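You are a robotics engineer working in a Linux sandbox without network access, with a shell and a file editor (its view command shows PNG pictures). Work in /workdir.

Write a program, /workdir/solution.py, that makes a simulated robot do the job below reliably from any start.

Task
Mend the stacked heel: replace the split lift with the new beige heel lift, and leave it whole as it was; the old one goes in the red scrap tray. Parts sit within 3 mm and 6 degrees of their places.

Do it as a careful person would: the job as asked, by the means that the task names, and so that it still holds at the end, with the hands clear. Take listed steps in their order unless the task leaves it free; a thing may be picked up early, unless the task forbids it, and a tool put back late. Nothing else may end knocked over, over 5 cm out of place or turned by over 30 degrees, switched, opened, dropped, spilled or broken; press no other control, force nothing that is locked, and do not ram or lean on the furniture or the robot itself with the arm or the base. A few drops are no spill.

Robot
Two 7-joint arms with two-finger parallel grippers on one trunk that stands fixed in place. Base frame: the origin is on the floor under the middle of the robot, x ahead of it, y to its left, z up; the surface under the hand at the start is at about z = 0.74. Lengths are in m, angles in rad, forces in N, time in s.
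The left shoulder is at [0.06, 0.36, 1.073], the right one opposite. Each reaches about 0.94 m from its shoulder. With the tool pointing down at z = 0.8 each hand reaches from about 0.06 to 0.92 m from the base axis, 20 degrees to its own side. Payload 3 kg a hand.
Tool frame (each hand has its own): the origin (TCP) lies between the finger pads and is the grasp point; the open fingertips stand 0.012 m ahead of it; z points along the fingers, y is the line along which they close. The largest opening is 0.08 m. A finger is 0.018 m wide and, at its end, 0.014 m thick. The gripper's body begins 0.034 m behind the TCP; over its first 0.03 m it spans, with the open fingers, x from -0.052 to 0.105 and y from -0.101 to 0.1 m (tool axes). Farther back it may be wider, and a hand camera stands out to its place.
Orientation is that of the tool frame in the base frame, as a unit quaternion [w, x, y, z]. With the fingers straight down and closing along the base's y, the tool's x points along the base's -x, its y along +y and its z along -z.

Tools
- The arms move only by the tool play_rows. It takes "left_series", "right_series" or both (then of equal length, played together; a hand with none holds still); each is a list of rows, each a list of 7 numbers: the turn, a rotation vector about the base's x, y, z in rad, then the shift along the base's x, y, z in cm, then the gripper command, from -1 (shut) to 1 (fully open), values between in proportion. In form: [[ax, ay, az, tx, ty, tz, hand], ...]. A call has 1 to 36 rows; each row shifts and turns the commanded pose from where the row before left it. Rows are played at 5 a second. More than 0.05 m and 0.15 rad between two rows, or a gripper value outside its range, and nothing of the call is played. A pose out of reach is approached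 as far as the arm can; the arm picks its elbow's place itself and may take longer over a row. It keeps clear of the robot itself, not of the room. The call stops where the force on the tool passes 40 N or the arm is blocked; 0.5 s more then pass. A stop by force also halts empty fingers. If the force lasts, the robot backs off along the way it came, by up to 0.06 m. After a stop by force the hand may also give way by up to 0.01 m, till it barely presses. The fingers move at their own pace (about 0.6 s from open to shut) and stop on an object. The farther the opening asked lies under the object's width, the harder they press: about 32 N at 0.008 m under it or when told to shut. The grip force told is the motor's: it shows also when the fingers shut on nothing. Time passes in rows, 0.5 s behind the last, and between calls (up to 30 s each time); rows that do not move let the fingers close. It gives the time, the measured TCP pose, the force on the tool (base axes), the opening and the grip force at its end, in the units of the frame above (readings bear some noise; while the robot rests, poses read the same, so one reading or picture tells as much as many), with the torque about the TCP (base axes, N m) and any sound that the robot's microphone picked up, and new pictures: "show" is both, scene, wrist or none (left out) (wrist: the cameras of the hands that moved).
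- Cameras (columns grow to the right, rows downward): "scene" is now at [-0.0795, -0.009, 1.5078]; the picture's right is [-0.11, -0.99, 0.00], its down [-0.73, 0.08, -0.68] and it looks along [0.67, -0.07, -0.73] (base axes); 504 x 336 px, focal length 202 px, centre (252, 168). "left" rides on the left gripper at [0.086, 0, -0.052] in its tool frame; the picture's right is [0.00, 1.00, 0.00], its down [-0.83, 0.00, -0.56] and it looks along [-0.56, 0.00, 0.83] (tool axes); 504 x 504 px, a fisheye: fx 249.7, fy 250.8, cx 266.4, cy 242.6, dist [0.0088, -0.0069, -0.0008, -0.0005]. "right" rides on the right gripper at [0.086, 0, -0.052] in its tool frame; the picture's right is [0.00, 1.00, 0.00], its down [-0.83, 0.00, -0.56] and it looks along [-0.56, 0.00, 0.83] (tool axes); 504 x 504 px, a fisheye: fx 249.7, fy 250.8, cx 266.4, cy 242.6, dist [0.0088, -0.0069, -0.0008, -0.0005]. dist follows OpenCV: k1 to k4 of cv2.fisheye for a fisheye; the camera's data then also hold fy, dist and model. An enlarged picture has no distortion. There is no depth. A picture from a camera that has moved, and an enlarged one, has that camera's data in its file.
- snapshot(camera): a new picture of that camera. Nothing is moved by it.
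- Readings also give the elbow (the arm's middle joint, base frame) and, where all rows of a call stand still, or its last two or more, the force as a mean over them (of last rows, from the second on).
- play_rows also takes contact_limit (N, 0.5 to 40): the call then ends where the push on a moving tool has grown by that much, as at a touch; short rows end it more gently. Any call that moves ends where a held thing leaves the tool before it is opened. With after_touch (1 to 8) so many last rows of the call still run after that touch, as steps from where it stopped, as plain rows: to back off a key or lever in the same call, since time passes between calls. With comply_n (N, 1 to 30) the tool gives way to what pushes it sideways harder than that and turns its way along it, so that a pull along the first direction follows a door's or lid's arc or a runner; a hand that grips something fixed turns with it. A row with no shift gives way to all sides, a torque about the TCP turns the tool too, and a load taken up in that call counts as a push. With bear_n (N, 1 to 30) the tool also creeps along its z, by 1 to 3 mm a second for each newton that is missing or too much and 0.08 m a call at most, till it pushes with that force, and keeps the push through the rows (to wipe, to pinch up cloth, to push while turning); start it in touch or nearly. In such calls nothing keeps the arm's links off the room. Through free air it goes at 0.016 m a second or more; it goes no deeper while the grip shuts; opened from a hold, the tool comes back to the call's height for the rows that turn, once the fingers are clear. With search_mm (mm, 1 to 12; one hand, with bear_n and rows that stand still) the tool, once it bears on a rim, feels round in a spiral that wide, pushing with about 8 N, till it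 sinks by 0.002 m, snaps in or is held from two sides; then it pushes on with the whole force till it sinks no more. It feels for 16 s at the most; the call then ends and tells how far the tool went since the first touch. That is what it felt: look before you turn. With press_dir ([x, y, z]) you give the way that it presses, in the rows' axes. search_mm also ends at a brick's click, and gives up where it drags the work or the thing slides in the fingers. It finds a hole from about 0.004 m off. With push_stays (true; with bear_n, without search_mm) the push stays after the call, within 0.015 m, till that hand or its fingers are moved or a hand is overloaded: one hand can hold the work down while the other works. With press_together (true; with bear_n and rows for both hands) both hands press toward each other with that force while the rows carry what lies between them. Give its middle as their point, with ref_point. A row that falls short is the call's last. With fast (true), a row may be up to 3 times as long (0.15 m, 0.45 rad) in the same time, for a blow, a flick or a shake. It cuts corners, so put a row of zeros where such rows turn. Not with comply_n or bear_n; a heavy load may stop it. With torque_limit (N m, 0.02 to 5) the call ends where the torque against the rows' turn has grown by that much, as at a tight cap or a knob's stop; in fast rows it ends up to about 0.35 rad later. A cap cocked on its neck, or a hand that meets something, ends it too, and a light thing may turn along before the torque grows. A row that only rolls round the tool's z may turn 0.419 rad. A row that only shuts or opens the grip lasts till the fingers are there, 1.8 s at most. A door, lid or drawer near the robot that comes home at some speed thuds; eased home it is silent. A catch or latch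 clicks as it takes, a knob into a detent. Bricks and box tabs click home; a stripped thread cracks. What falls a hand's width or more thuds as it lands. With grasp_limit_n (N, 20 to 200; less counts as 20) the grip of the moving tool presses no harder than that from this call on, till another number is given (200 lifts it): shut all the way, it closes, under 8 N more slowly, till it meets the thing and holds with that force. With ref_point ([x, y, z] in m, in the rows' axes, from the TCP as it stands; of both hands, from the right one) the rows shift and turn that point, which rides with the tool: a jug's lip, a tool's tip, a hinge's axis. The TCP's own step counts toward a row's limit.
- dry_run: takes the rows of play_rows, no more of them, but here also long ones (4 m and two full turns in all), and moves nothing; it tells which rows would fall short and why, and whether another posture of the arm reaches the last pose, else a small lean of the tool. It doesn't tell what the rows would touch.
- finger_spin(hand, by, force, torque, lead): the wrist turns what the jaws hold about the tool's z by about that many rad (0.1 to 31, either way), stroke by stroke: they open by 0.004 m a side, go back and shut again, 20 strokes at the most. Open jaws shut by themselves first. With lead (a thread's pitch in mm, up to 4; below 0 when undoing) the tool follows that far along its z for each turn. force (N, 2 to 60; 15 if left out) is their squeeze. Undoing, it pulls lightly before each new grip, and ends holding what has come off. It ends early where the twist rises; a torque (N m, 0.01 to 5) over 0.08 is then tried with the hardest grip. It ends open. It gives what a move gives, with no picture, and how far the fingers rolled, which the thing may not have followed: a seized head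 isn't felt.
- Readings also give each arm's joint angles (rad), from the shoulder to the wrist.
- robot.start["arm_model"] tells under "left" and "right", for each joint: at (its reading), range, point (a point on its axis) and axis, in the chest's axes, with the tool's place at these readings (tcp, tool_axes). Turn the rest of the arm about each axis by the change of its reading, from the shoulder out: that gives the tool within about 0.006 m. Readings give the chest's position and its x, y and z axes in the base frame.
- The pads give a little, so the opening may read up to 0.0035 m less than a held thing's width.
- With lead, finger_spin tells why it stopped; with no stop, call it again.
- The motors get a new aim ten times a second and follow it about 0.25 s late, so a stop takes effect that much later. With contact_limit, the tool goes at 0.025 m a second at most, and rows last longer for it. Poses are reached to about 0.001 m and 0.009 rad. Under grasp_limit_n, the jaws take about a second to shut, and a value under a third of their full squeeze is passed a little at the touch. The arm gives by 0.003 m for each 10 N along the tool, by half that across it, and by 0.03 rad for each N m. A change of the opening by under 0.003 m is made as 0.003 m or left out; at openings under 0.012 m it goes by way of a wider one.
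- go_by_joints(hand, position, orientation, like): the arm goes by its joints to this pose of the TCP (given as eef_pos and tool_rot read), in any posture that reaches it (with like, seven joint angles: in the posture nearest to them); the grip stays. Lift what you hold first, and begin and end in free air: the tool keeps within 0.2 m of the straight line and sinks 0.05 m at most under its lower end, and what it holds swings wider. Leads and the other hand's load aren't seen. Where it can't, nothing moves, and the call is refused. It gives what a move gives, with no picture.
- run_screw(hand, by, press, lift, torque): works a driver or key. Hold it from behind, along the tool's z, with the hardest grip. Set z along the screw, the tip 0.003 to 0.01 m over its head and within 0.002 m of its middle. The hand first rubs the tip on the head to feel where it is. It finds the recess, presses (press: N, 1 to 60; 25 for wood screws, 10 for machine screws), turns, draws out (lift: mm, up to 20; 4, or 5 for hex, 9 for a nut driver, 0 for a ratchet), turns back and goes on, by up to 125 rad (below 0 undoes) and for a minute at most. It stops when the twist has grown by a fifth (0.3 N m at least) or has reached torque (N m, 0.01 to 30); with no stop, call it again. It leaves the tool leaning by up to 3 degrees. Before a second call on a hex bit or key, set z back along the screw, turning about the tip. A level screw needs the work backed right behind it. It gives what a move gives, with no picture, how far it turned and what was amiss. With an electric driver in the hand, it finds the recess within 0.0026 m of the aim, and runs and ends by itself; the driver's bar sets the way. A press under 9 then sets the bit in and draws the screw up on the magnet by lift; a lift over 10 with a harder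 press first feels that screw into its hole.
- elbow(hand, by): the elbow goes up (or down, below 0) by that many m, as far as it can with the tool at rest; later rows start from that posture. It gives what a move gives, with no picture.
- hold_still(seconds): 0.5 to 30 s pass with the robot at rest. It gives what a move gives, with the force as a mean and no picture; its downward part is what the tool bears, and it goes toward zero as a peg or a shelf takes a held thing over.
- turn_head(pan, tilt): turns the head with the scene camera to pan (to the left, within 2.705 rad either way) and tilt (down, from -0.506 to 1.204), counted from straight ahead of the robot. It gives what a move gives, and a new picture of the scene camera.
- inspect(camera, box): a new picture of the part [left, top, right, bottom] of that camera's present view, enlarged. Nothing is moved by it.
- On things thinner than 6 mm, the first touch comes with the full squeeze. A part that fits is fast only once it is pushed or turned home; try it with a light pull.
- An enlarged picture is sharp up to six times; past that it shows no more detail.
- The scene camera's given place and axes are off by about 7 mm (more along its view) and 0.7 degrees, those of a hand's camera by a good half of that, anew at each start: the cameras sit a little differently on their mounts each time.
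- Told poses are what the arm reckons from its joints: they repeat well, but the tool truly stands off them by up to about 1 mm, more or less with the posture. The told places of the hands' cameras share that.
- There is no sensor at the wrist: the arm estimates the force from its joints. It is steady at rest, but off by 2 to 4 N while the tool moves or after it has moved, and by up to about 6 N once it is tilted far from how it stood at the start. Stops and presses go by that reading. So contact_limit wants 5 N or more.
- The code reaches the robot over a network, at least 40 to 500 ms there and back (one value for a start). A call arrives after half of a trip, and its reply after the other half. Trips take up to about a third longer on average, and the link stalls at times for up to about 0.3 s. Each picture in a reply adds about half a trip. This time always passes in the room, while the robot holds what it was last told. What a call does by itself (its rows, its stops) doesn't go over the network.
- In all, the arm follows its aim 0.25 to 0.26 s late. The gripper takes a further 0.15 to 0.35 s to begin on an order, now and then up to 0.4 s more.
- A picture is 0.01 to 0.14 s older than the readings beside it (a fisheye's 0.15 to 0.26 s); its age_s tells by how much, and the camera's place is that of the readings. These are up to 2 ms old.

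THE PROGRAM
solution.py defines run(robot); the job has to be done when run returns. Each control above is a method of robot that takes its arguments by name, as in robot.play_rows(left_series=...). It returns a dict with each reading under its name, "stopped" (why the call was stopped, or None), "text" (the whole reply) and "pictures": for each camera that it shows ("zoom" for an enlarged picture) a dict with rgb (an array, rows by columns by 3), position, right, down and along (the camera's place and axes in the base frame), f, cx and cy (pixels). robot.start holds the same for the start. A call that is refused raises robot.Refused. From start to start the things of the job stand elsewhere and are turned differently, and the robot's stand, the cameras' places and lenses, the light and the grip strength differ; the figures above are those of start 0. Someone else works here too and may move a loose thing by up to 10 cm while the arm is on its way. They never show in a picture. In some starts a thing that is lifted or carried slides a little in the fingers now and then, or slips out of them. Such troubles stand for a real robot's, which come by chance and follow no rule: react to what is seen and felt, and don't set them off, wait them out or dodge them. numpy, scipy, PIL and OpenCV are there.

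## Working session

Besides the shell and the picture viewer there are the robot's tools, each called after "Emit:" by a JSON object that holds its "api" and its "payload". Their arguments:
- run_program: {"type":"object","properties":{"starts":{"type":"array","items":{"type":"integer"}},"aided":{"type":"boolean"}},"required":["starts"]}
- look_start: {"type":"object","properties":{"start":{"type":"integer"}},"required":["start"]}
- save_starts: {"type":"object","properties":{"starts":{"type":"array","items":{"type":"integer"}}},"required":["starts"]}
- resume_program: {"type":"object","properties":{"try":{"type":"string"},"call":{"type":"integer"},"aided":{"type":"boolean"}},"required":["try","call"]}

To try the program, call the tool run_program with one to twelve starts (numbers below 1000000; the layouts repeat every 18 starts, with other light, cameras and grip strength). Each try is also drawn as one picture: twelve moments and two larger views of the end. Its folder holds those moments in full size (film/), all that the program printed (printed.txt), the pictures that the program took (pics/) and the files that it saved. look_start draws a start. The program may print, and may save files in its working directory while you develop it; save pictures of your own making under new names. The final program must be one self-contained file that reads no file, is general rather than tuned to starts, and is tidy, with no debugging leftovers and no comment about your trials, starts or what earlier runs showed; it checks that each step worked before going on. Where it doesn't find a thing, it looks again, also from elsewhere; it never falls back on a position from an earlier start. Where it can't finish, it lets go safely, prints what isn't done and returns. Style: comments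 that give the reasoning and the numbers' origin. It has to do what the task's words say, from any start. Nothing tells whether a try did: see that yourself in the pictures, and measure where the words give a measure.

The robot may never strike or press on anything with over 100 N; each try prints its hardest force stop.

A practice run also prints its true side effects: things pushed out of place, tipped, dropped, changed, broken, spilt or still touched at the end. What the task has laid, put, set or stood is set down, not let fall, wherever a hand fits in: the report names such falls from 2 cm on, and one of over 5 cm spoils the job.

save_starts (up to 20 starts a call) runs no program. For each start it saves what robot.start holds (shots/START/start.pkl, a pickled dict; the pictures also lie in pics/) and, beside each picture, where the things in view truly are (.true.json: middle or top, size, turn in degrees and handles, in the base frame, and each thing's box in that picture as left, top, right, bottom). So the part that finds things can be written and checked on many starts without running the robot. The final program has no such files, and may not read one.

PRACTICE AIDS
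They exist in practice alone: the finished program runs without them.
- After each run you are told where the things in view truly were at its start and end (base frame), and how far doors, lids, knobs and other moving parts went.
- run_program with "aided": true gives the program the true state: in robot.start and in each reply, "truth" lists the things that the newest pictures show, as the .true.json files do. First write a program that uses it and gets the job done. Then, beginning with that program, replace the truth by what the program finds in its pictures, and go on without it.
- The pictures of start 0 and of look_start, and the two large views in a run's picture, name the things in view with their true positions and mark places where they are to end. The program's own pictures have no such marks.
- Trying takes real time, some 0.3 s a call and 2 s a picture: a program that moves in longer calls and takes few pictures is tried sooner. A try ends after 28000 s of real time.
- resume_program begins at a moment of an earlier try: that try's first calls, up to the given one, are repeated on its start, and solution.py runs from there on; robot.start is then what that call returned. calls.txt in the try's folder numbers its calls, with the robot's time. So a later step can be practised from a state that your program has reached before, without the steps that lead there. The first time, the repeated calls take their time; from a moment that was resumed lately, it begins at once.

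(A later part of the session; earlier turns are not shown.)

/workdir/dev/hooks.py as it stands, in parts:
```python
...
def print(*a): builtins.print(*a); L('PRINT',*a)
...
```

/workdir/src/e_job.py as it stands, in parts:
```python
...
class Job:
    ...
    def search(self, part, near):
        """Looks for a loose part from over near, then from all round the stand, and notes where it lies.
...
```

```bash
cd /workdir; sed -n 296,350p src/e_job.py; cat dev/build.sh; cat dev/hooks.py 2>/dev/null | head -120; ls dev; cat dev/drops.py; cat dev/summ.py; cat dev/lg2.sh
```

```text
        if arm.feel(backed(seat @ PLAIN, 0.01), seat @ PLAIN):
            raise Blocked
        # Seen from here the plate looks as it will in the fingers, so the camera's errors are the same
        # for the pins' place now and for the held plate's later, and they drop out of the aim.
        pose, share = self.fit(arm.close_up(seat.p - THICK * UP, 0.042), scene.stack, seat, ON_PINS)
        if share > 0.9 * SEEN:
            self.heel_sightings.append([*pose.p[:2], pose.yaw])
            x, y, yaw = np.median(self.heel_sightings, 0)
            scene.stand = level([x, y, scene.bench_z], yaw)
        if not self.close_on(part, scene.seat(len(scene.stack) - 1), grasp):
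            return
        scene.stack.pop()
        # A push fit lets go only once the arm has stretched, by 3 mm for each 10 N, so the pull is slow.
        if not arm.move(arm.pose.shifted(0.016 * UP), 0.0012):
            arm.let_go(0.018)
            scene.stack.append(part)
            return
        arm.move(arm.pose.at_height(self.over_pins(arm.hold, 0.014).p[2]), 0.005)

    def plan_grasp(self, part, pose):
        """The best grasp for which the hand has room, on its way in too, and reach; or None."""
        solids, asked = self.scene.solids(part), 0
        for grasp in grasps_for(part):
            tool = pose @ grasp.tool
            way_in = [backed(tool, by) for by in (0, 0.012, 0.025, STANDOFF)]
            if wrist_allows(tool) and all(self.scene.room([p], grasp.opening, solids) > 0 for p in way_in):
                if self.arm.reaches(way_in[-1], tool):
                    return grasp
                asked += 1
                if asked == 12:
                    break
        return None

    def pick_up(self, part):
        """Picks up a loose part, looking again from close by, since it may have been moved meanwhile."""
        arm, scene = self.arm, self.scene
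        pose = scene.lying[part]
        grasp = self.plan_grasp(part, pose)
        if grasp is None:
            self.drag(part, pose)
            return
        arm.grip(grasp.opening)
        self.travel(backed(pose @ grasp.tool, STANDOFF))
        seen = self.measure(part, pose)
        if seen is None:
            print(f"The {part.name} isn't where it was.")
            self.search(part, pose.p)
            return
        scene.lying[part] = seen
        tool = seen @ grasp.tool
        if np.linalg.norm(seen.p - pose.p) > 0.015 or scene.room([tool], grasp.opening, scene.solids(part)) < -0.001:
            return
        arm.feel(backed(tool, 0.016), tool, 0.002)
        if np.linalg.norm(arm.pose.p - tool.p) > 0.0025 or not self.close_on(part, seen, grasp):
            arm.move(backed(tool, STANDOFF), 0.01)
#!/bin/bash
# build.sh [dev|clean] [extra file]
cd /workdir; cat src/[a-z]_*.py > dev/main.py
if [ "$1" = clean ]; then cp dev/main.py solution.py; else cat dev/main.py dev/hooks.py $2 > solution.py; fi
python3 -m py_compile solution.py && wc -l dev/main.py


# ======== development logging only ========
import builtins, pickle, time, traceback
_log=open('log.txt','w')
def L(*a): builtins.print(*a,file=_log,flush=True)
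def print(*a): builtins.print(*a); L('PRINT',*a)
_SZ={TOP:0.044,RED:0.047,CREAM:0.051,BROWN:0.055,NEW:0.059}
class _S: truth=[]; n=0; calls=0; depth=0; t=0; job=None
def _true(part):
    for t in _S.truth:
        if (part is SPLIT and t['name']=='split lift') or (part is TOP and t['name']=='rubber top piece') or (part not in(SPLIT,TOP) and t['name']=='heel lift' and abs(t['size'][0]-_SZ[part])<0.001): return t
def _f(x):
    if isinstance(x,Pose):
        if x.R[2,2]<-0.3: return 'T(%.4f %.4f %.4f y%.0f t%.0f)'%(*x.p,np.degrees(Pose(R=x.R@DOWN).yaw),180-np.degrees(x.tilt))
        return 'P(%.4f %.4f %.4f y%.1f t%.1f)'%(*x.p,np.degrees(x.yaw),np.degrees(x.tilt))
    if isinstance(x,Part): return x.name
    if isinstance(x,Grasp): return 'G(%s o%.3f)'%(_f(x.tool),x.opening)
    if isinstance(x,np.ndarray): return str(np.round(x,4))
    if isinstance(x,float): return '%.4f'%x
    if isinstance(x,(tuple,list)): return '('+', '.join(map(_f,x))+')'
    if isinstance(x,Picture) or callable(x): return ''
    return str(x)
class _Proxy:
    def __init__(s,r): s.r=r; s.start=r.start; s.Refused=r.Refused; _S.truth=r.start.get('truth',[])
    def __getattr__(s,name):
        def call(**k):
            try: r=getattr(s.r,name)(**k)
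            except s.r.Refused as e: L('REFUSED',name,e); raise
            _S.calls+=1; _S.t=r.get('t',_S.t)
            if _S.job: _keep()
            if r.get('pictures') and 'truth' in r: _S.truth=r['truth']
            ind='  '*_S.depth
            if name=='dry_run': L(ind+'dry',r['text'][:150].replace('\n',' '))
            elif name in('play_rows','go_by_joints'):
                h='left' if 'left_series' in k or k.get('hand')=='left' else 'right'
                o={a:b for a,b in k.items() if 'series' not in a and a not in('position','orientation','like','hand')}
                L(ind+'#%d t%.1f'%(_S.calls,r['t']),h[0],len(k.get(h+'_series',[])),o or '',_f(pose_in(r,h)),'w%.4f'%r[h+'_width'],'F',r[h+'_force'],'J',np.round(r[h+'_joint angles'],1).tolist() if len(k.get(h+'_series',[0]*9))>8 else '',('STOP '+r['stopped'][:110]) if r['stopped'] else '',r.get('heard') or '', r['text'][-200:].replace('\n',' ') if 'search_mm' in k else '')
            return r
        return call
_PARTS={p.name:p for p in (SPLIT,NEW,BROWN,CREAM,RED,TOP)}
def _enc(x):
    if isinstance(x,Pose): return {'__pose':(x.p.tolist(),x.R.tolist())}
    if isinstance(x,Part): return '__part'+x.name
    if isinstance(x,np.ndarray): return {'__arr':np.round(x,6).tolist(),'f32':x.dtype==np.float32}
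    if isinstance(x,dict): return {_enc(k):_enc(v) for k,v in x.items()}
    if isinstance(x,(list,tuple,set)): return [_enc(v) for v in x]
    return x.item() if isinstance(x,np.generic) else x
def _dec(x):
    if isinstance(x,str) and x.startswith('__part'): return _PARTS[x[6:]]
    if isinstance(x,dict):
        if '__pose' in x: return Pose(x['__pose'][0],np.array(x['__pose'][1]))
        if '__arr' in x: return np.array(x['__arr'],np.float32 if x['f32'] else float)
        return {_dec(k):_dec(v) for k,v in x.items()}
    return [_dec(v) for v in x] if isinstance(x,list) else x
_st=open('states.pkl','wb')
def _keep():
    j=_S.job; a=j.arm
    pickle.dump((_S.calls,_enc(dict(scene=vars(j.scene),job={k:v for k,v in vars(j).items() if k not in('robot','arm','scene','left')},arm={k:v for k,v in vars(a).items() if k not in('robot','reading','lens')}))),_st); _st.flush()
def _resume(robot,state):
    p=_Proxy(robot); start=dict(robot.start)
    if 'right_eef_pos' not in start: start=dict(robot.hold_still(seconds=0.5))
    start['pictures']={**p.snapshot(camera='left')['pictures'],**p.snapshot(camera='right')['pictures']}; p.start=start
    job=Job(p); state=_dec(state)
    vars(job.scene).update(state['scene']); vars(job.arm).update(state['arm']); vars(job).update(state['job'])
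    return job
_fit=fit_plates
def fit_plates(picture,plates,bt,guess,spread):
    pose,q=_fit(picture,plates,bt,guess,spread); t=_true(plates[-1]); _S.n+=1; e=''
    if t:
        e='err %s yaw %.1f true tilt %s'%(np.round((pose@[0,0,-0.004]-t['centre'])*1e3,1),np.degrees(wrapped(pose.yaw-np.radians(t['yaw']))),t.get('tilt'))
    if t and _S.job and _S.job.arm.held: e+=' truehold %s'%np.round((_S.job.arm.pose.local(t['centre'])-[0,0,0.01])*1e3,1)
    kind=[k for k,v in globals().items() if v is spread and k.isupper()]
    L('  '*_S.depth+'FIT%03d'%_S.n,plates[-1].name,len(plates),kind,_f(pose),'q%.2f'%q,e,'tint',np.round(face_tint(picture,plates[-1],pose)-bt,2))
    if _S.job: pickle.dump(dict(shot={k:(cv2.imencode('.png',v)[1] if k=='rgb' else v) for k,v in picture.shot.items()},camera=(picture.camera.p,picture.camera.R),plates=[p.name for p in plates],bt=bt,guess=(guess.p,guess.R),spread=spread,pose=(pose.p,pose.R),q=q,true=t),open('fit%03d.pkl'%_S.n,'wb'))
    return pose,q
def _wrap(f,name,method):
    def g(*a,**k):
        L('  '*_S.depth+'>'+name,*[_f(x) for x in a[method:]][:3 if method else 0]); _S.depth+=1
        try: r=f(*a,**k)
        finally: _S.depth-=1
        if r is not None and not isinstance(r,Picture): L('  '*_S.depth+'<'+name,_f(r)[:400])
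        return r
    return g
for _n,_v in list(vars(Job).items()):
    if callable(_v) and _n not in('__init__','run','load','room','fit','over_pins','holds_plainly','travel','way','carry'): setattr(Job,_n,_wrap(_v,_n,1))
for _n in('find_stand','find_leaflet','find_tray','calibrated','spot_plates','find_border'): globals()[_n]=_wrap(globals()[_n],_n,0)
_init=Job.__init__
def _i(s,r): _init(s,r); _S.job=s
Job.__init__=_i
_run=run
def run(robot):
    p=_Proxy(robot); L('truth',[(t['name'],t.get('centre') or t.get('top'),t['yaw']) for t in _S.truth if t['name'] in('rubber top piece','heel leaflet','scrap tray') or (t['name']=='heel lift' and t['centre'][2]<0.8)])
    try: _run(p)
    except Exception: L(traceback.format_exc()); builtins.print(traceback.format_exc()[-600:])
    L('END calls',_S.calls,'t',_S.t)
baseline.py
build.sh
common.py
cover.py
drops.py
ed.py
fit0.py
hooks.py
ik.py
lg.sh
lg2.sh
main.py
mont.py
off.py
resume.py
summ.py
t1.py
t2.py
t3.py
t4.py
t5.py
tv.py
tv2.py
tv3.py
tv4.py
tv5.py
util.py
v.py

# ======== development only: lets go of carried parts to exercise the recoveries ========
_get=_Proxy.__getattr__
class _D: rng=None; n={}
def _getattr(s,name):
    call=_get(s,name)
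    if name!='play_rows': return call
    def play(**k):
        j=_S.job; rows=k.get('right_series')
        if _D.rng is None: _D.rng=np.random.default_rng(int(abs(sum(s.start['right_eef_pos']))*1e5)+SEED)
        if not(j and rows and j.arm.held and len(k)==1 and len(rows)>6): return call(**k)
        path=j.arm.pose.p+np.cumsum(np.array(rows)[:,3:6],0)/100
        if np.linalg.norm(path[-1,:2]-j.arm.pose.p[:2])<0.05 or j.arm.pose.p[2]>1.1: return call(**k)
        key=(j.arm.held.name,len(j.left_to_do))
        if _D.n.get(key,0)>=1 or _D.rng.random()>0.6: return call(**k)
        _D.n[key]=1
        d=np.linalg.norm(path[:,:2]-j.scene.stand.p[:2],axis=1)
        near=np.nonzero(d[:-2]<0.075)[0]
        i=int(_D.rng.choice(near)) if len(near) and _D.rng.random()<0.6 else int(_D.rng.integers(len(rows)-2))
        g=min(1,2*(j.arm.width+0.012)/0.08-1)
        L('DROP',key,'row',i,'of',len(rows),'at',np.round(j.scene.stand.local(path[i]),3))
        call(right_series=rows[:i]+[r[:6]+[g] for r in rows[i:i+3]])
        r=dict(call(right_series=[[0]*6+[-1]])); r['stopped']='the held thing left the tool'
        return r
    return play
_Proxy.__getattr__=_getattr
SEED=0
#!/usr/bin/env python3
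# summ.py RUNPREFIX : short digest of each log
import sys,glob,re,numpy as np
for d in sorted(sum([glob.glob('/workdir/runs/%s*'%a) for a in sys.argv[1:]],[]),key=lambda d:(d.split('/')[-1][:3],int(re.findall(r'\d+',d)[-1]))):
    try: L=open(d+'/log.txt').read().split('\n')
    except Exception as e: print(d,'no log'); continue
    out=[]; q={}; E={}
    for i,l in enumerate(L):
        s=l.strip()
        if s.startswith('FIT'):
            k=re.search(r"\[('?\w*'?)\]",s).group(1).strip("'") or 'SEAT'; q.setdefault(k,[]).append(float(re.search(r' q(\d\.\d+)',s).group(1)))
        if s.startswith('PRINT') and 'is mended' not in s: out.append('%d:%s'%(i+1,s[6:90]))
        if 'Traceback' in s or s.startswith('REFUSED'): out.append('%d:%s'%(i+1,s[:90]))
        if 'search_mm' in s: out.append('%d:SPIRAL'%(i+1))
        if 'STOP' in s and 'contact_limit' not in s and 'left the tool' not in s: out.append('%d:STOP %s'%(i+1,s.split('STOP')[1][:70]))
        if re.match(r'<(take_off|pick_up|thread|scrap|is_seated|look_in_hand|close_on) False',s): out.append('%d:%s'%(i+1,s[1:-6]+'=F'))
        if s.startswith('>search') and len([x for x in L[:i] if '>search' in x]): out.append('%d:search'%(i+1))
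        if s.startswith('>drag'): out.append('%d:drag'%(i+1))
    print(d.split('/')[-1],[l for l in L if l.startswith('END')],'OK' if any('is mended' in l for l in L) else 'NOT DONE',' '.join('%s%.2f'%(k[:4],min(v)) for k,v in q.items()))
    for o in out: print('    ',o)
#!/bin/bash
# lg2.sh RUNDIR from to : terse log
sed -n "$2,$3p" /workdir/runs/$1/log.txt | grep -vE "^ *([<>](spot_plates|find_border|find_tray|looks_like|parking_place|overlook|way_into|tray_place|look_in_hand)|>(measure|plan_grasp|close_on|set_down)|dry every|<measure)" | sed 's/J \[[^]]*\]//; s/ J  */ /; s/  */ /g; s/{.contact_limit.: 6}/CL/; s/STOP stopped in row \([0-9]*\) (right hand): the force on the tool changed.*/touch\1/; s/true tilt/tt/; s/ tint.*//; s/STOP stopped in row/STOP/; s/(right hand)://; s/; the commanded.*//; s/ t[0-9]*\.[0-9] r / /; s/rubber top piece/TOP/; s/new beige lift/NEW/; s/ lift//; s/0\.\([0-9]\{3\}\)[0-9]/.\1/g' | cut -c1-${4:-140}
```

```bash
cd /workdir; dev/build.sh dev
```

```text
1475 dev/main.py
```

Emit:
{"api": "run_program", "payload": {"starts": [24,25,26,27,28,29], "aided": true}}

```text
start 24: the program ran to its end; ended at 383 s after 214 calls; force stops 0; side effects: none; picture: runs/033_start24/film.png
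truly, at the start (base frame, m): heel lift middle [0.379, 0.026, 0.744], turned -40.0 degrees; heel lift middle [0.62, 0.07, 0.852], turned 0.0 degrees; heel lift middle [0.62, 0.07, 0.86], turned 0.0 degrees; heel lift middle [0.62, 0.07, 0.868], turned 0.0 degrees; rubber top piece middle [0.62, 0.07, 0.876], turned 0.0 degrees; split lift middle [0.62, 0.07, 0.844], turned 0.0 degrees; red scrap tray top [0.84, -0.08, 0.744], turned 0.0 degrees; heel leaflet middle [0.577, 0.229, 0.873], turned 0.0 degrees; scrap tray middle [0.84, -0.08, 0.755], turned 0.0 degrees
truly, at the end (base frame, m): heel lift middle [0.619, 0.071, 0.844], turned 0.0 degrees; heel lift middle [0.619, 0.071, 0.852], turned 0.0 degrees; heel lift middle [0.621, 0.071, 0.86], turned 0.0 degrees; heel lift middle [0.62, 0.071, 0.868], turned 0.0 degrees; rubber top piece middle [0.62, 0.07, 0.876], turned 0.0 degrees; split lift middle [0.848, -0.076, 0.748], turned 76.0 degrees; red scrap tray top [0.836, -0.079, 0.744], turned 0.0 degrees; heel leaflet middle [0.577, 0.229, 0.873], turned 0.0 degrees; scrap tray middle [0.836, -0.079, 0.755], turned 0.0 degrees
The heel is mended and the split lift lies in the scrap tray.

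start 25: the program ran to its end; ended at 437 s after 223 calls; force stops 0; side effects: none; picture: runs/033_start25/film.png
truly, at the start (base frame, m): heel lift middle [0.456, 0.087, 0.744], turned 131.0 degrees; heel lift middle [0.57, 0.02, 0.852], turned 0.0 degrees; heel lift middle [0.57, 0.02, 0.86], turned 0.0 degrees; heel lift middle [0.57, 0.02, 0.868], turned 0.0 degrees; rubber top piece middle [0.57, 0.02, 0.876], turned 0.0 degrees; split lift middle [0.57, 0.02, 0.844], turned 0.0 degrees; red scrap tray top [0.79, -0.13, 0.744], turned 0.0 degrees; heel leaflet middle [0.635, 0.31, 0.873], turned -4.0 degrees; scrap tray middle [0.79, -0.13, 0.755], turned 0.0 degrees
truly, at the end (base frame, m): heel lift middle [0.57, 0.021, 0.844], turned 0.0 degrees; heel lift middle [0.57, 0.02, 0.852], turned 0.0 degrees; heel lift middle [0.571, 0.019, 0.86], turned 0.0 degrees; heel lift middle [0.571, 0.02, 0.868], turned 0.0 degrees; rubber top piece middle [0.57, 0.02, 0.876], turned 1.0 degrees; split lift middle [0.788, -0.129, 0.748], turned 77.0 degrees; red scrap tray top [0.79, -0.13, 0.744], turned 0.0 degrees; heel leaflet middle [0.635, 0.31, 0.873], turned -4.0 degrees; scrap tray middle [0.79, -0.13, 0.755], turned 0.0 degrees
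The heel is mended and the split lift lies in the scrap tray.

start 26: the program ran to its end; ended at 415 s after 209 calls; force stops 0; side effects: none; picture: runs/033_start26/film.png
truly, at the start (base frame, m): heel lift middle [0.457, 0.044, 0.744], turned -139.0 degrees; heel lift middle [0.57, 0.02, 0.852], turned 0.0 degrees; heel lift middle [0.57, 0.02, 0.86], turned 0.0 degrees; heel lift middle [0.57, 0.02, 0.868], turned 0.0 degrees; rubber top piece middle [0.57, 0.02, 0.876], turned 0.0 degrees; split lift middle [0.57, 0.02, 0.844], turned 0.0 degrees; red scrap tray top [0.79, -0.13, 0.744], turned 0.0 degrees; heel leaflet middle [0.665, 0.231, 0.873], turned -7.0 degrees
truly, at the end (base frame, m): heel lift middle [0.57, 0.02, 0.844], turned 0.0 degrees; heel lift middle [0.57, 0.02, 0.852], turned 0.0 degrees; heel lift middle [0.571, 0.02, 0.86], turned 0.0 degrees; heel lift middle [0.57, 0.02, 0.868], turned 0.0 degrees; rubber top piece middle [0.57, 0.02, 0.876], turned 0.0 degrees; split lift middle [0.791, -0.126, 0.748], turned 79.0 degrees; red scrap tray top [0.79, -0.13, 0.744], turned 0.0 degrees; heel leaflet middle [0.665, 0.231, 0.873], turned -7.0 degrees; scrap tray middle [0.79, -0.13, 0.755], turned 0.0 degrees
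The heel is mended and the split lift lies in the scrap tray.

start 27: the program ran to its end; ended at 453 s after 222 calls; force stops 0; side effects: none; picture: runs/033_start27/film.png
truly, at the start (base frame, m): heel lift middle [0.345, -0.019, 0.744], turned -116.0 degrees; heel lift middle [0.57, 0.02, 0.852], turned 0.0 degrees; heel lift middle [0.57, 0.02, 0.86], turned 0.0 degrees; heel lift middle [0.57, 0.02, 0.868], turned 0.0 degrees; rubber top piece middle [0.57, 0.02, 0.876], turned 0.0 degrees; split lift middle [0.57, 0.02, 0.844], turned 0.0 degrees; red scrap tray top [0.79, -0.13, 0.744], turned 0.0 degrees; heel leaflet middle [0.578, 0.176, 0.873], turned 0.0 degrees; scrap tray middle [0.79, -0.13, 0.755], turned 0.0 degrees
truly, at the end (base frame, m): heel lift middle [0.57, 0.021, 0.844], turned 0.0 degrees; heel lift middle [0.57, 0.02, 0.852], turned 0.0 degrees; heel lift middle [0.571, 0.02, 0.86], turned 0.0 degrees; heel lift middle [0.57, 0.02, 0.868], turned 1.0 degrees; rubber top piece middle [0.57, 0.02, 0.876], turned 0.0 degrees; split lift middle [0.792, -0.129, 0.748], turned 78.0 degrees; red scrap tray top [0.79, -0.13, 0.744], turned 0.0 degrees; heel leaflet middle [0.578, 0.176, 0.873], turned 0.0 degrees; scrap tray middle [0.79, -0.13, 0.755], turned 0.0 degrees
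The heel is mended and the split lift lies in the scrap tray.

start 28: the program ran to its end; ended at 506 s after 237 calls; force stops 0; side effects: none; picture: runs/033_start28/film.png
truly, at the start (base frame, m): heel lift middle [0.336, 0.109, 0.744], turned 173.0 degrees; heel lift middle [0.57, 0.07, 0.852], turned 0.0 degrees; heel lift middle [0.57, 0.07, 0.86], turned 0.0 degrees; heel lift middle [0.57, 0.07, 0.868], turned 0.0 degrees; rubber top piece middle [0.57, 0.07, 0.876], turned 0.0 degrees; split lift middle [0.57, 0.07, 0.844], turned 0.0 degrees; red scrap tray top [0.79, -0.08, 0.744], turned 0.0 degrees; heel leaflet middle [0.678, 0.33, 0.873], turned -14.0 degrees; scrap tray middle [0.79, -0.08, 0.755], turned 0.0 degrees
truly, at the end (base frame, m): heel lift middle [0.57, 0.07, 0.844], turned 0.0 degrees; heel lift middle [0.57, 0.07, 0.852], turned 0.0 degrees; heel lift middle [0.57, 0.07, 0.86], turned 0.0 degrees; heel lift middle [0.57, 0.07, 0.868], turned 0.0 degrees; rubber top piece middle [0.57, 0.07, 0.876], turned 0.0 degrees; split lift middle [0.789, -0.08, 0.748], turned 78.0 degrees; red scrap tray top [0.79, -0.08, 0.744], turned 0.0 degrees; heel leaflet middle [0.678, 0.33, 0.873], turned -14.0 degrees; scrap tray middle [0.79, -0.08, 0.755], turned 0.0 degrees
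The rubber top piece slipped out of the fingers.
The brown lift slipped out of the fingers.
The heel is mended and the split lift lies in the scrap tray.

start 29: the program ran to its end; ended at 454 s after 229 calls; force stops 1, the hardest at 40 N; side effects: none; picture: runs/033_start29/film.png
truly, at the start (base frame, m): heel lift middle [0.519, 0.158, 0.744], turned -84.0 degrees; heel lift middle [0.62, 0.07, 0.852], turned 0.0 degrees; heel lift middle [0.62, 0.07, 0.86], turned 0.0 degrees; heel lift middle [0.62, 0.07, 0.868], turned 0.0 degrees; rubber top piece middle [0.62, 0.07, 0.876], turned 0.0 degrees; split lift middle [0.62, 0.07, 0.844], turned 0.0 degrees; red scrap tray top [0.84, -0.08, 0.744], turned 0.0 degrees; heel leaflet middle [0.686, 0.343, 0.873], turned 3.0 degrees; scrap tray middle [0.84, -0.08, 0.755], turned 0.0 degrees
truly, at the end (base frame, m): heel lift middle [0.62, 0.07, 0.844], turned -2.0 degrees; heel lift middle [0.62, 0.071, 0.852], turned 0.0 degrees; heel lift middle [0.62, 0.07, 0.86], turned 0.0 degrees; heel lift middle [0.619, 0.07, 0.868], turned 0.0 degrees; rubber top piece middle [0.62, 0.07, 0.876], turned 0.0 degrees; split lift middle [0.838, -0.078, 0.748], turned 75.0 degrees; red scrap tray top [0.835, -0.078, 0.744], turned 0.0 degrees; heel leaflet middle [0.686, 0.343, 0.873], turned 3.0 degrees; scrap tray middle [0.835, -0.078, 0.755], turned 0.0 degrees
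The heel is mended and the split lift lies in the scrap tray.
```

```bash
cd /workdir; dev/summ.py 033; grep -n "STOP" runs/033_start29/log.txt | grep -v contact_limit | cut -c1-260
```

```text
033_start24 ['END calls 214 t 383.3'] OK UNCA0.60 FLAT0.83 ON_P0.69 IN_H0.69 SEAT0.75
033_start25 ['END calls 223 t 437.0'] OK UNCA0.71 FLAT0.80 ON_P0.70 IN_H0.78 SEAT0.80
     240:thread=F
     292:SPIRAL
     292:STOP  stopped in row 2 (right hand): it sank and bears again, or is held fr
033_start26 ['END calls 209 t 415.3'] OK UNCA0.57 FLAT0.82 ON_P0.67 IN_H0.71 SEAT0.73
033_start27 ['END calls 222 t 452.5'] OK UNCA0.60 FLAT0.84 ON_P0.66 IN_H0.72 SEAT0.81
     240:thread=F
033_start28 ['END calls 237 t 506.2'] OK UNCA0.65 FLAT0.84 ON_P0.57 IN_H0.80 SEAT0.77
     78:The rubber top piece slipped out of the fingers.
     81:search
     292:The brown lift slipped out of the fingers.
     295:search
033_start29 ['END calls 229 t 453.6'] OK UNCA0.61 FLAT0.84 ON_P0.66 IN_H0.64 SEAT0.78
     245:thread=F
     358:SPIRAL
     358:STOP  stopped in row 2 (right hand): it sank and bears again, or is held fr
358:    #194 t392.9 r 2 {'bear_n': 8, 'search_mm': 4} T(0.6190 0.0699 0.8780 y-0 t1) w0.0453 F [1.2, 2.4, 0.9] J  STOP stopped in row 2 (right hand): it sank and bears again, or is held from two sides; the commanded pose is now t  1.0]] head pan, tilt: [-0.014
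```

```bash
cd /workdir; dev/lg2.sh 033_start29 335 372 200; grep -n "40" runs/033_start29/calls.txt | grep -i "force" | head; echo ----; dev/lg2.sh 033_start25 225 300 200
```

```text
 <thread True
>transfer red 
 >pick_up red
 <plan_grasp G(T(.000 .000 .006 y0 t0) o0.058)
 #183 1 T(.610 .069 .912 y0 t0) w.057 F [-0.1, 1.2, -0.4] 
 #184 10 T(.414 .135 .799 y0 t0) w.057 F [0.4, 0.8, -2.0] 
 FIT028 red 1 ['FLAT'] P(.415 .135 .747 y0.3 t0.0) q0.92 err [ 0.2 0.1 -0.1] yaw 0.3 tt 0
 #186 6 T(.416 .134 .769 y0 t0) w.057 F [0.2, -0.4, 0.8] 
 #187 11 CL T(.414 .135 .754 y0 t0) w.057 F [-0.4, 1.4, -0.7] 
 #188 1 T(.414 .135 .754 y0 t0) w.045 F [-0.4, 1.4, -0.6] 
 <close_on True
 #189 7 T(.415 .134 .798 y0 t0) w.045 F [-1.0, -0.5, -0.9] 
 >thread red
 #190 14 T(.619 .070 .905 y0 t0) w.045 F [0.3, -0.4, -1.0] 
 FIT029 red 1 ['IN_HAND'] P(.620 .069 .899 y0.2 t0.0) q0.64 err [-0. -0.2 0.1] yaw 0.2 tt 0 truehold [-0.5 -0.2 0.5]
 #192 3 T(.619 .070 .899 y0 t0) w.045 F [-0.3, -0.5, -1.4] 
 #193 20 CL T(.620 .070 .889 y0 t0) w.045 F [-0.3, 0.7, -1.3] touch11
 #194 2 {'bear_n': 8, 'search_mm': 4} T(.619 .069 .878 y-0 t1) w.045 F [1.2, 2.4, 0.9] STOP 2  it sank and bears again, or is held from two sides
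 #195 1 T(.619 .069 .877 y-0 t1) w.057 F [-0.3, 1.3, -0.9] 
 #196 5 T(.618 .069 .905 y-0 t1) w.057 F [-1.5, 0.9, -2.6] 
 >is_seated red
 #197 1 T(.618 .069 .905 y-0 t1) w.080 F [-1.6, 0.9, -2.5] 
 #198 3 T(.610 .069 .912 y0 t0) w.080 F [1.1, 1.6, -3.2] 
 FIT030 red 1 [] P(.619 .069 .871 y0.2 t0.1) q0.78 err [ 0.9 -0.4 -0.2] yaw 0.2 tt 0
 <is_seated True
 <thread True
>transfer TOP 
 >pick_up TOP
 <plan_grasp G(T(.000 .000 .006 y0 t0) o0.056)
 #201 1 T(.610 .069 .911 y0 t0) w.056 F [1.1, 1.5, -3.3] 
----
 #118 7 T(.450 .091 .801 y131 t12) w.055 F [1.9, -0.1, -0.2] 
 >thread NEW
 >park NEW
 #119 27 T(.471 .115 .801 y0 t11) w.055 F [1.2, -0.4, 0.1] 
 #120 7 T(.472 .114 .769 y-0 t12) w.055 F [0.9, -0.3, -0.1] 
 #121 19 CL T(.473 .114 .756 y0 t12) w.055 F [0.7, 0.1, 1.5] touch15
 #122 1 T(.472 .114 .756 y0 t12) w.062 F [1.0, -0.1, 1.0] 
 #123 7 T(.473 .113 .801 y0 t12) w.062 F [0.7, -0.1, -0.8] 
 FIT018 NEW 1 ['FLAT'] P(.470 .113 .747 y0.2 t0.0) q0.87 err [ 0.1 -0.2 -0.1] yaw 0.2 tt 0
 <park True
 <thread False
 >pick_up NEW
 <plan_grasp G(T(.000 .000 .006 y0 t0) o0.068)
 #126 1 T(.473 .113 .801 y0 t12) w.068 F [0.8, -0.2, -0.8] 
 #127 4 T(.470 .114 .798 y0 t0) w.068 F [0.9, -0.5, 0.4] 
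 FIT019 NEW 1 ['FLAT'] P(.470 .113 .747 y0.2 t0.0) q0.80 err [ 0.3 -0.1 -0.1] yaw 0.2 tt 0
 #129 6 T(.470 .113 .770 y-0 t0) w.068 F [1.2, -0.4, 0.4] 
 #130 12 CL T(.470 .114 .753 y0 t0) w.068 F [0.1, -0.2, 0.5] 
 #131 1 T(.470 .114 .753 y0 t0) w.056 F [0.1, -0.3, 0.4] 
 <close_on True
 #132 7 T(.470 .113 .797 y0 t0) w.056 F [1.8, 0.2, -0.4] 
 >thread NEW
 #133 14 T(.569 .019 .904 y0 t0) w.056 F [1.1, -0.7, -0.3] 
 FIT020 NEW 1 ['IN_HAND'] P(.569 .018 .898 y0.2 t0.1) q0.86 err [-0.3 -1.1 -0.2] yaw 0.2 tt 0 truehold [-0.4 0.2 -0.9]
 #135 3 T(.570 .019 .898 y0 t0) w.056 F [0.9, -0.3, 0.3] 
 #136 36 CL T(.570 .020 .853 y0 t0) w.056 F [1.3, 0.4, 1.1] touch34
 #137 1 T(.570 .020 .853 y0 t0) w.068 F [1.3, 0.4, 1.1] 
 #138 8 T(.570 .020 .904 y0 t0) w.068 F [1.4, -0.4, -0.4] 
 >is_seated NEW
 #139 1 T(.570 .020 .904 y0 t0) w.079 F [1.6, -0.4, -0.4] 
 #140 3 T(.560 .018 .912 y0 t0) w.079 F [0.9, -1.4, 0.3] 
 FIT021 NEW 1 [] P(.570 .020 .848 y-0.3 t0.1) q0.86 err [ 0.3 -1. -0. ] yaw -0.3 tt 0
 <is_seated True
 <thread True
>transfer brown 
 >pick_up brown
 <plan_grasp G(T(.000 .000 .006 y0 t0) o0.065)
 #143 1 T(.560 .018 .911 y0 t0) w.065 F [1.1, -1.2, 0.2] 
 #144 10 T(.379 -.019 .799 y0 t0) w.065 F [1.3, -0.7, -0.5] 
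 FIT022 brown 1 ['FLAT'] P(.379 -.020 .747 y0.3 t0.1) q0.93 err [ 0.5 -0.2 -0.1] yaw 0.3 tt 0
 #146 6 T(.379 -.020 .770 y0 t0) w.065 F [1.3, -0.1, -0.6] 
 #147 12 CL T(.379 -.020 .753 y0 t0) w.065 F [1.3, -0.1, -0.8] 
 #148 1 T(.380 -.020 .753 y0 t0) w.052 F [1.2, -0.3, -0.8] 
 <close_on True
 #149 7 T(.379 -.020 .798 y0 t0) w.052 F [0.7, 0.7, -1.0] 
 >thread brown
 #150 13 T(.571 .019 .904 y0 t0) w.052 F [1.5, 0.2, 0.1] 
 FIT023 brown 1 ['IN_HAND'] P(.570 .018 .898 y-0.4 t0.3) q0.78 err [ 0.3 -0.5 -0.1] yaw -0.4 tt 0 truehold [ 1. -0. -0.2]
 #152 3 T(.570 .020 .898 y0 t1) w.052 F [0.4, 1.0, -0.6] 
 #153 30 CL T(.571 .020 .890 y0 t1) w.052 F [1.4, 0.1, -0.2] touch10
 #154 2 {'bear_n': 8, 'search_mm': 4} T(.570 .020 .861 y1 t0) w.052 F [1.4, 0.9, 0.9] STOP 2  it sank and bears again, or is held from two sides
 #155 1 T(.570 .020 .861 y1 t0) w.064 F [1.4, 0.7, 0.8] 
 #156 7 T(.570 .019 .905 y0 t0) w.064 F [1.2, -0.5, 0.3] 
 >is_seated brown
 #157 1 T(.570 .019 .905 y0 t0) w.079 F [1.1, -0.5, 0.3] 
 #158 3 T(.560 .019 .911 y0 t0) w.079 F [1.5, -0.4, -0.7] 
 FIT024 brown 1 [] P(.570 .019 .856 y0.4 t0.1) q0.84 err [ 0.3 -0.6 0.1] yaw 0.4 tt 0
 <is_seated True
 <thread True
```

```bash
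cd /workdir; cat runs/033_start29/printed.txt | tail -5; ls runs/033_start29 | head -30; awk 'length<400' runs/033_start29/calls.txt | sed -n 1,5p | cut -c1-300; grep -nE "F \[" runs/033_start29/log.txt | python3 -c "
import sys,re,numpy as np
for l in sys.stdin:
    f=eval(re.search(r'F (\[[^]]*\])',l).group(1))
    if np.linalg.norm(f)>8: print(l[:220].rstrip())
"
```

```text
The heel is mended and the split lift lies in the scrap tray.
calls.txt
film
film.png
fit001.pkl
fit002.pkl
fit003.pkl
fit004.pkl
fit005.pkl
fit006.pkl
fit007.pkl
fit008.pkl
fit009.pkl
fit010.pkl
fit011.pkl
fit012.pkl
fit013.pkl
fit014.pkl
fit015.pkl
fit016.pkl
fit017.pkl
fit018.pkl
fit019.pkl
fit020.pkl
fit021.pkl
fit022.pkl
fit023.pkl
fit024.pkl
fit025.pkl
fit026.pkl
fit027.pkl
1 1.7 s play_rows
2 4.1 s play_rows
3 5.8 s play_rows
4 7.6 s go_by_joints
5 8.7 s play_rows
389:    #212 t423.9 r 8 {'bear_n': 25} T(0.6209 0.0705 0.8849 y-0 t1) w0.0432 F [-8.5, -4.9, 24.6] J   snap
404:    #222 t441.2 r 10 {'bear_n': 25} T(0.6201 0.0700 0.8927 y0 t0) w0.0000 F [-9.4, -5.8, 24.3] J [0.6, 0.7, 0.1, 1.5, -0.1, 0.9, 0.7]
```

```bash
cd /workdir; grep -n "STOP" runs/033_start29/log.txt | cut -c1-250; sed -n 378,412p runs/033_start29/log.txt | cut -c1-200; cat runs/033_start29/calls.txt | grep -v -E "play_rows$|inspect$|dry_run$|snapshot$"
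```

```text
34:    #24 t40.7 r 28 {'contact_limit': 6} T(0.6198 0.0702 0.8930 y1 t0) w0.0000 F [0.7, -0.1, -2.7] J [0.6, 0.7, 0.1, 1.5, -0.1, 0.9, 0.7] STOP stopped in row 19 (right hand): the force on the tool changed by as much as was asked; the commanded pose
80:      #44 t77.6 r 19 {'contact_limit': 6} T(0.4759 -0.0453 0.7542 y0 t0) w0.0429 F [-0.1, 0.1, -0.9] J [0.6, 0.6, 0.1, 2.3, -0.1, 0.3, 0.7] STOP stopped in row 16 (right hand): the force on the tool changed by as much as was asked; the commanded p
105:      #58 t108.0 r 19 {'contact_limit': 6} T(0.4158 0.1351 0.7545 y1 t0) w0.0453 F [-0.5, 0.0, 0.0] J [0.8, 0.7, 0.1, 1.9, -0.2, 0.5, 1.0] STOP stopped in row 14 (right hand): the force on the tool changed by as much as was asked; the commanded p
130:      #72 t138.6 r 19 {'contact_limit': 6} T(0.4149 0.0305 0.7541 y0 t0) w0.0489 F [0.4, -0.1, -0.1] J [0.7, 0.6, 0.1, 2.3, -0.2, 0.3, 0.9] STOP stopped in row 13 (right hand): the force on the tool passed its limit at 40 N (the readings are from
155:      #86 t171.3 r 19 {'contact_limit': 6} T(0.5671 -0.0897 0.7547 y0 t0) w0.0522 F [-1.2, 1.2, -0.2] J [0.4, 0.6, 0.1, 2.1, -0.1, 0.4, 0.5] STOP stopped in row 15 (right hand): the force on the tool changed by as much as was asked; the commanded
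201:      #110 t217.4 r 19 {'contact_limit': 6} T(0.8384 -0.0780 0.7636 y78 t11) w0.0561 F [0.1, 0.5, -1.9] J [0.2, 1.4, 0.2, 0.7, -0.3, 0.9, -0.9] STOP stopped in row 18 (right hand): the force on the tool changed by as much as was asked; the comman
238:        #126 t252.5 r 19 {'contact_limit': 6} T(0.4161 0.2252 0.7541 y-179 t0) w0.0558 F [0.9, 0.8, -1.4] J [0.6, 1.0, 0.5, 1.6, -0.7, 0.8, -1.8] STOP stopped in row 16 (right hand): the force on the tool changed by as much as was asked; the comm
267:    #142 t292.6 r 36 {'contact_limit': 6} T(0.6201 0.0704 0.8541 y1 t0) w0.0558 F [0.4, 0.7, -1.7] J [0.6, 0.7, 0.1, 1.5, -0.1, 0.9, 0.7] STOP stopped in row 35 (right hand): the force on the tool changed by as much as was asked; the commanded po
297:    #159 t327.6 r 30 {'contact_limit': 6} T(0.6201 0.0712 0.8613 y0 t0) w0.0525 F [-1.3, 2.4, -2.0] J [0.6, 0.7, 0.1, 1.5, -0.1, 0.9, 0.7] STOP stopped in row 30 (right hand): the force on the tool changed by as much as was asked; the commanded p
327:    #176 t358.5 r 25 {'contact_limit': 6} T(0.6210 0.0699 0.8704 y0 t0) w0.0489 F [-0.3, 0.7, 0.1] J [0.6, 0.7, 0.1, 1.5, -0.1, 0.9, 0.7] STOP stopped in row 23 (right hand): the force on the tool changed by as much as was asked; the commanded po
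357:    #193 t386.7 r 20 {'contact_limit': 6} T(0.6203 0.0708 0.8899 y0 t0) w0.0453 F [-0.3, 0.7, -1.3] J [0.6, 0.7, 0.1, 1.5, -0.1, 0.9, 0.7] STOP stopped in row 11 (right hand): the force on the tool changed by as much as was asked; the commanded p
358:    #194 t392.9 r 2 {'bear_n': 8, 'search_mm': 4} T(0.6190 0.0699 0.8780 y-0 t1) w0.0453 F [1.2, 2.4, 0.9] J  STOP stopped in row 2 (right hand): it sank and bears again, or is held from two sides; the commanded pose is now t  1.0]] head pan, til
388:    #211 t421.6 r 14 {'contact_limit': 6} T(0.6206 0.0702 0.8874 y-0 t1) w0.0432 F [-0.2, 0.1, -0.7] J [0.6, 0.7, 0.1, 1.6, -0.1, 0.9, 0.7] STOP stopped in row 11 (right hand): the force on the tool changed by as much as was asked; the commanded 
403:    #221 t438.5 r 16 {'contact_limit': 6} T(0.6203 0.0699 0.8927 y0 t0) w0.0000 F [-0.8, 1.3, -0.7] J [0.6, 0.7, 0.1, 1.5, -0.1, 0.9, 0.7] STOP stopped in row 13 (right hand): the force on the tool changed by as much as was asked; the commanded p
411:    #227 t449.4 r 12 {'contact_limit': 6} T(0.6202 0.0705 0.8927 y1 t0) w0.0000 F [0.2, 1.2, -1.4] J [0.6, 0.7, 0.1, 1.5, -0.1, 0.9, 0.7] STOP stopped in row 10 (right hand): the force on the tool changed by as much as was asked; the commanded po
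    #205 t409.2 r 12 {'contact_limit': 6} T(0.4765 -0.0447 0.7532 y0 t0) w0.0561 F [0.7, 1.1, -0.1] J [0.6, 0.6, 0.1, 2.3, -0.1, 0.3, 0.7]   
    >close_on rubber top piece P(0.4760 -0.0455 0.7478 y0.4 t0.1) G(T(0.0000 0.0000 0.0060 y0 t0) o0.056)
      #206 t411.2 r 1  T(0.4764 -0.0448 0.7533 y0 t0) w0.0411 F [0.7, 1.1, -0.2] J    
    <close_on True
    #207 t413.3 r 7  T(0.4765 -0.0453 0.7985 y0 t0) w0.0411 F [0.1, -1.1, -1.5] J    
  >thread rubber top piece
    #208 t416.8 r 14  T(0.6205 0.0697 0.9046 y0 t0) w0.0429 F [-0.6, 0.6, -1.4] J [0.6, 0.7, 0.1, 1.5, -0.1, 0.9, 0.7]   
    >look_in_hand
      FIT032 rubber top piece 1 ['IN_HAND'] P(0.6200 0.0698 0.8990 y0.6 t0.9) q0.69 err [-0.1 -0.2 -0. ] yaw 0.6 true tilt 0 truehold [ 0.5  0.3 -0.4] tint [-0.11 -0.25 -2.02]
    #210 t418.7 r 3  T(0.6204 0.0707 0.8985 y0 t1) w0.0432 F [0.2, 1.3, -2.3] J    
    #211 t421.6 r 14 {'contact_limit': 6} T(0.6206 0.0702 0.8874 y-0 t1) w0.0432 F [-0.2, 0.1, -0.7] J [0.6, 0.7, 0.1, 1.6, -0.1, 0.9, 0.7] STOP stopped in row 11 (right hand): the force on the tool c
    #212 t423.9 r 8 {'bear_n': 25} T(0.6209 0.0705 0.8849 y-0 t1) w0.0432 F [-8.5, -4.9, 24.6] J   snap 
    #213 t426.0 r 1  T(0.6209 0.0705 0.8849 y-0 t2) w0.0552 F [0.1, 1.0, -0.7] J    
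    #214 t427.7 r 5  T(0.6210 0.0695 0.8904 y-0 t1) w0.0552 F [-0.4, 1.0, -2.1] J    
    >is_seated rubber top piece
      #215 t428.9 r 1  T(0.6209 0.0696 0.8904 y-0 t1) w0.0801 F [-0.3, 1.0, -2.1] J    
      #216 t430.2 r 3  T(0.6107 0.0696 0.9121 y0 t0) w0.0801 F [1.2, 0.7, -1.5] J    
      FIT033 rubber top piece 1 [] P(0.6210 0.0703 0.8796 y0.2 t0.1) q0.87 err [ 1.   0.3 -0.4] yaw 0.2 true tilt 0 tint [-0.13 -0.28 -1.45]
    <is_seated True
  <thread True
>press_home
  >touch_top 0.0060 25
    #218 t432.1 r 3  T(0.6198 0.0702 0.9130 y0 t0) w0.0801 F [-0.7, -1.4, -0.2] J    
    #219 t433.8 r 1  T(0.6198 0.0703 0.9130 y0 t0) w0.0000 F [-0.6, -1.4, -0.2] J    
    #220 t435.3 r 4  T(0.6204 0.0698 0.8991 y0 t0) w0.0000 F [0.9, 0.5, 0.5] J    
    #221 t438.5 r 16 {'contact_limit': 6} T(0.6203 0.0699 0.8927 y0 t0) w0.0000 F [-0.8, 1.3, -0.7] J [0.6, 0.7, 0.1, 1.5, -0.1, 0.9, 0.7] STOP stopped in row 13 (right hand): the force on the tool ch
    #222 t441.2 r 10 {'bear_n': 25} T(0.6201 0.0700 0.8927 y0 t0) w0.0000 F [-9.4, -5.8, 24.3] J [0.6, 0.7, 0.1, 1.5, -0.1, 0.9, 0.7]   
    #223 t442.8 r 5  T(0.6200 0.0697 0.8986 y0 t0) w0.0000 F [-0.3, 2.2, 0.5] J    
  <touch_top 0.8927
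  >touch_top 0.0040
    #224 t444.1 r 3  T(0.6203 0.0701 0.9139 y0 t0) w0.0000 F [0.5, -0.7, -0.8] J    
    #225 t445.0 r 1  T(0.6203 0.0701 0.9137 y0 t0) w0.0000 F [0.6, -0.7, -0.9] J    
    #226 t446.7 r 5  T(0.6202 0.0703 0.8967 y1 t0) w0.0000 F [-0.9, -0.2, -2.0] J    
    #227 t449.4 r 12 {'contact_limit': 6} T(0.6202 0.0705 0.8927 y1 t0) w0.0000 F [0.2, 1.2, -1.4] J [0.6, 0.7, 0.1, 1.5, -0.1, 0.9, 0.7] STOP stopped in row 10 (right hand): the force on the tool cha
    #228 t451.1 r 5  T(0.6204 0.0690 0.9130 y0 t0) w0.0000 F [0.5, 1.2, -1.8] J    
4 7.6 s go_by_joints
```

```bash
cd /workdir; dev/build.sh dev dev/drops.py
```

```text
1475 dev/main.py
```

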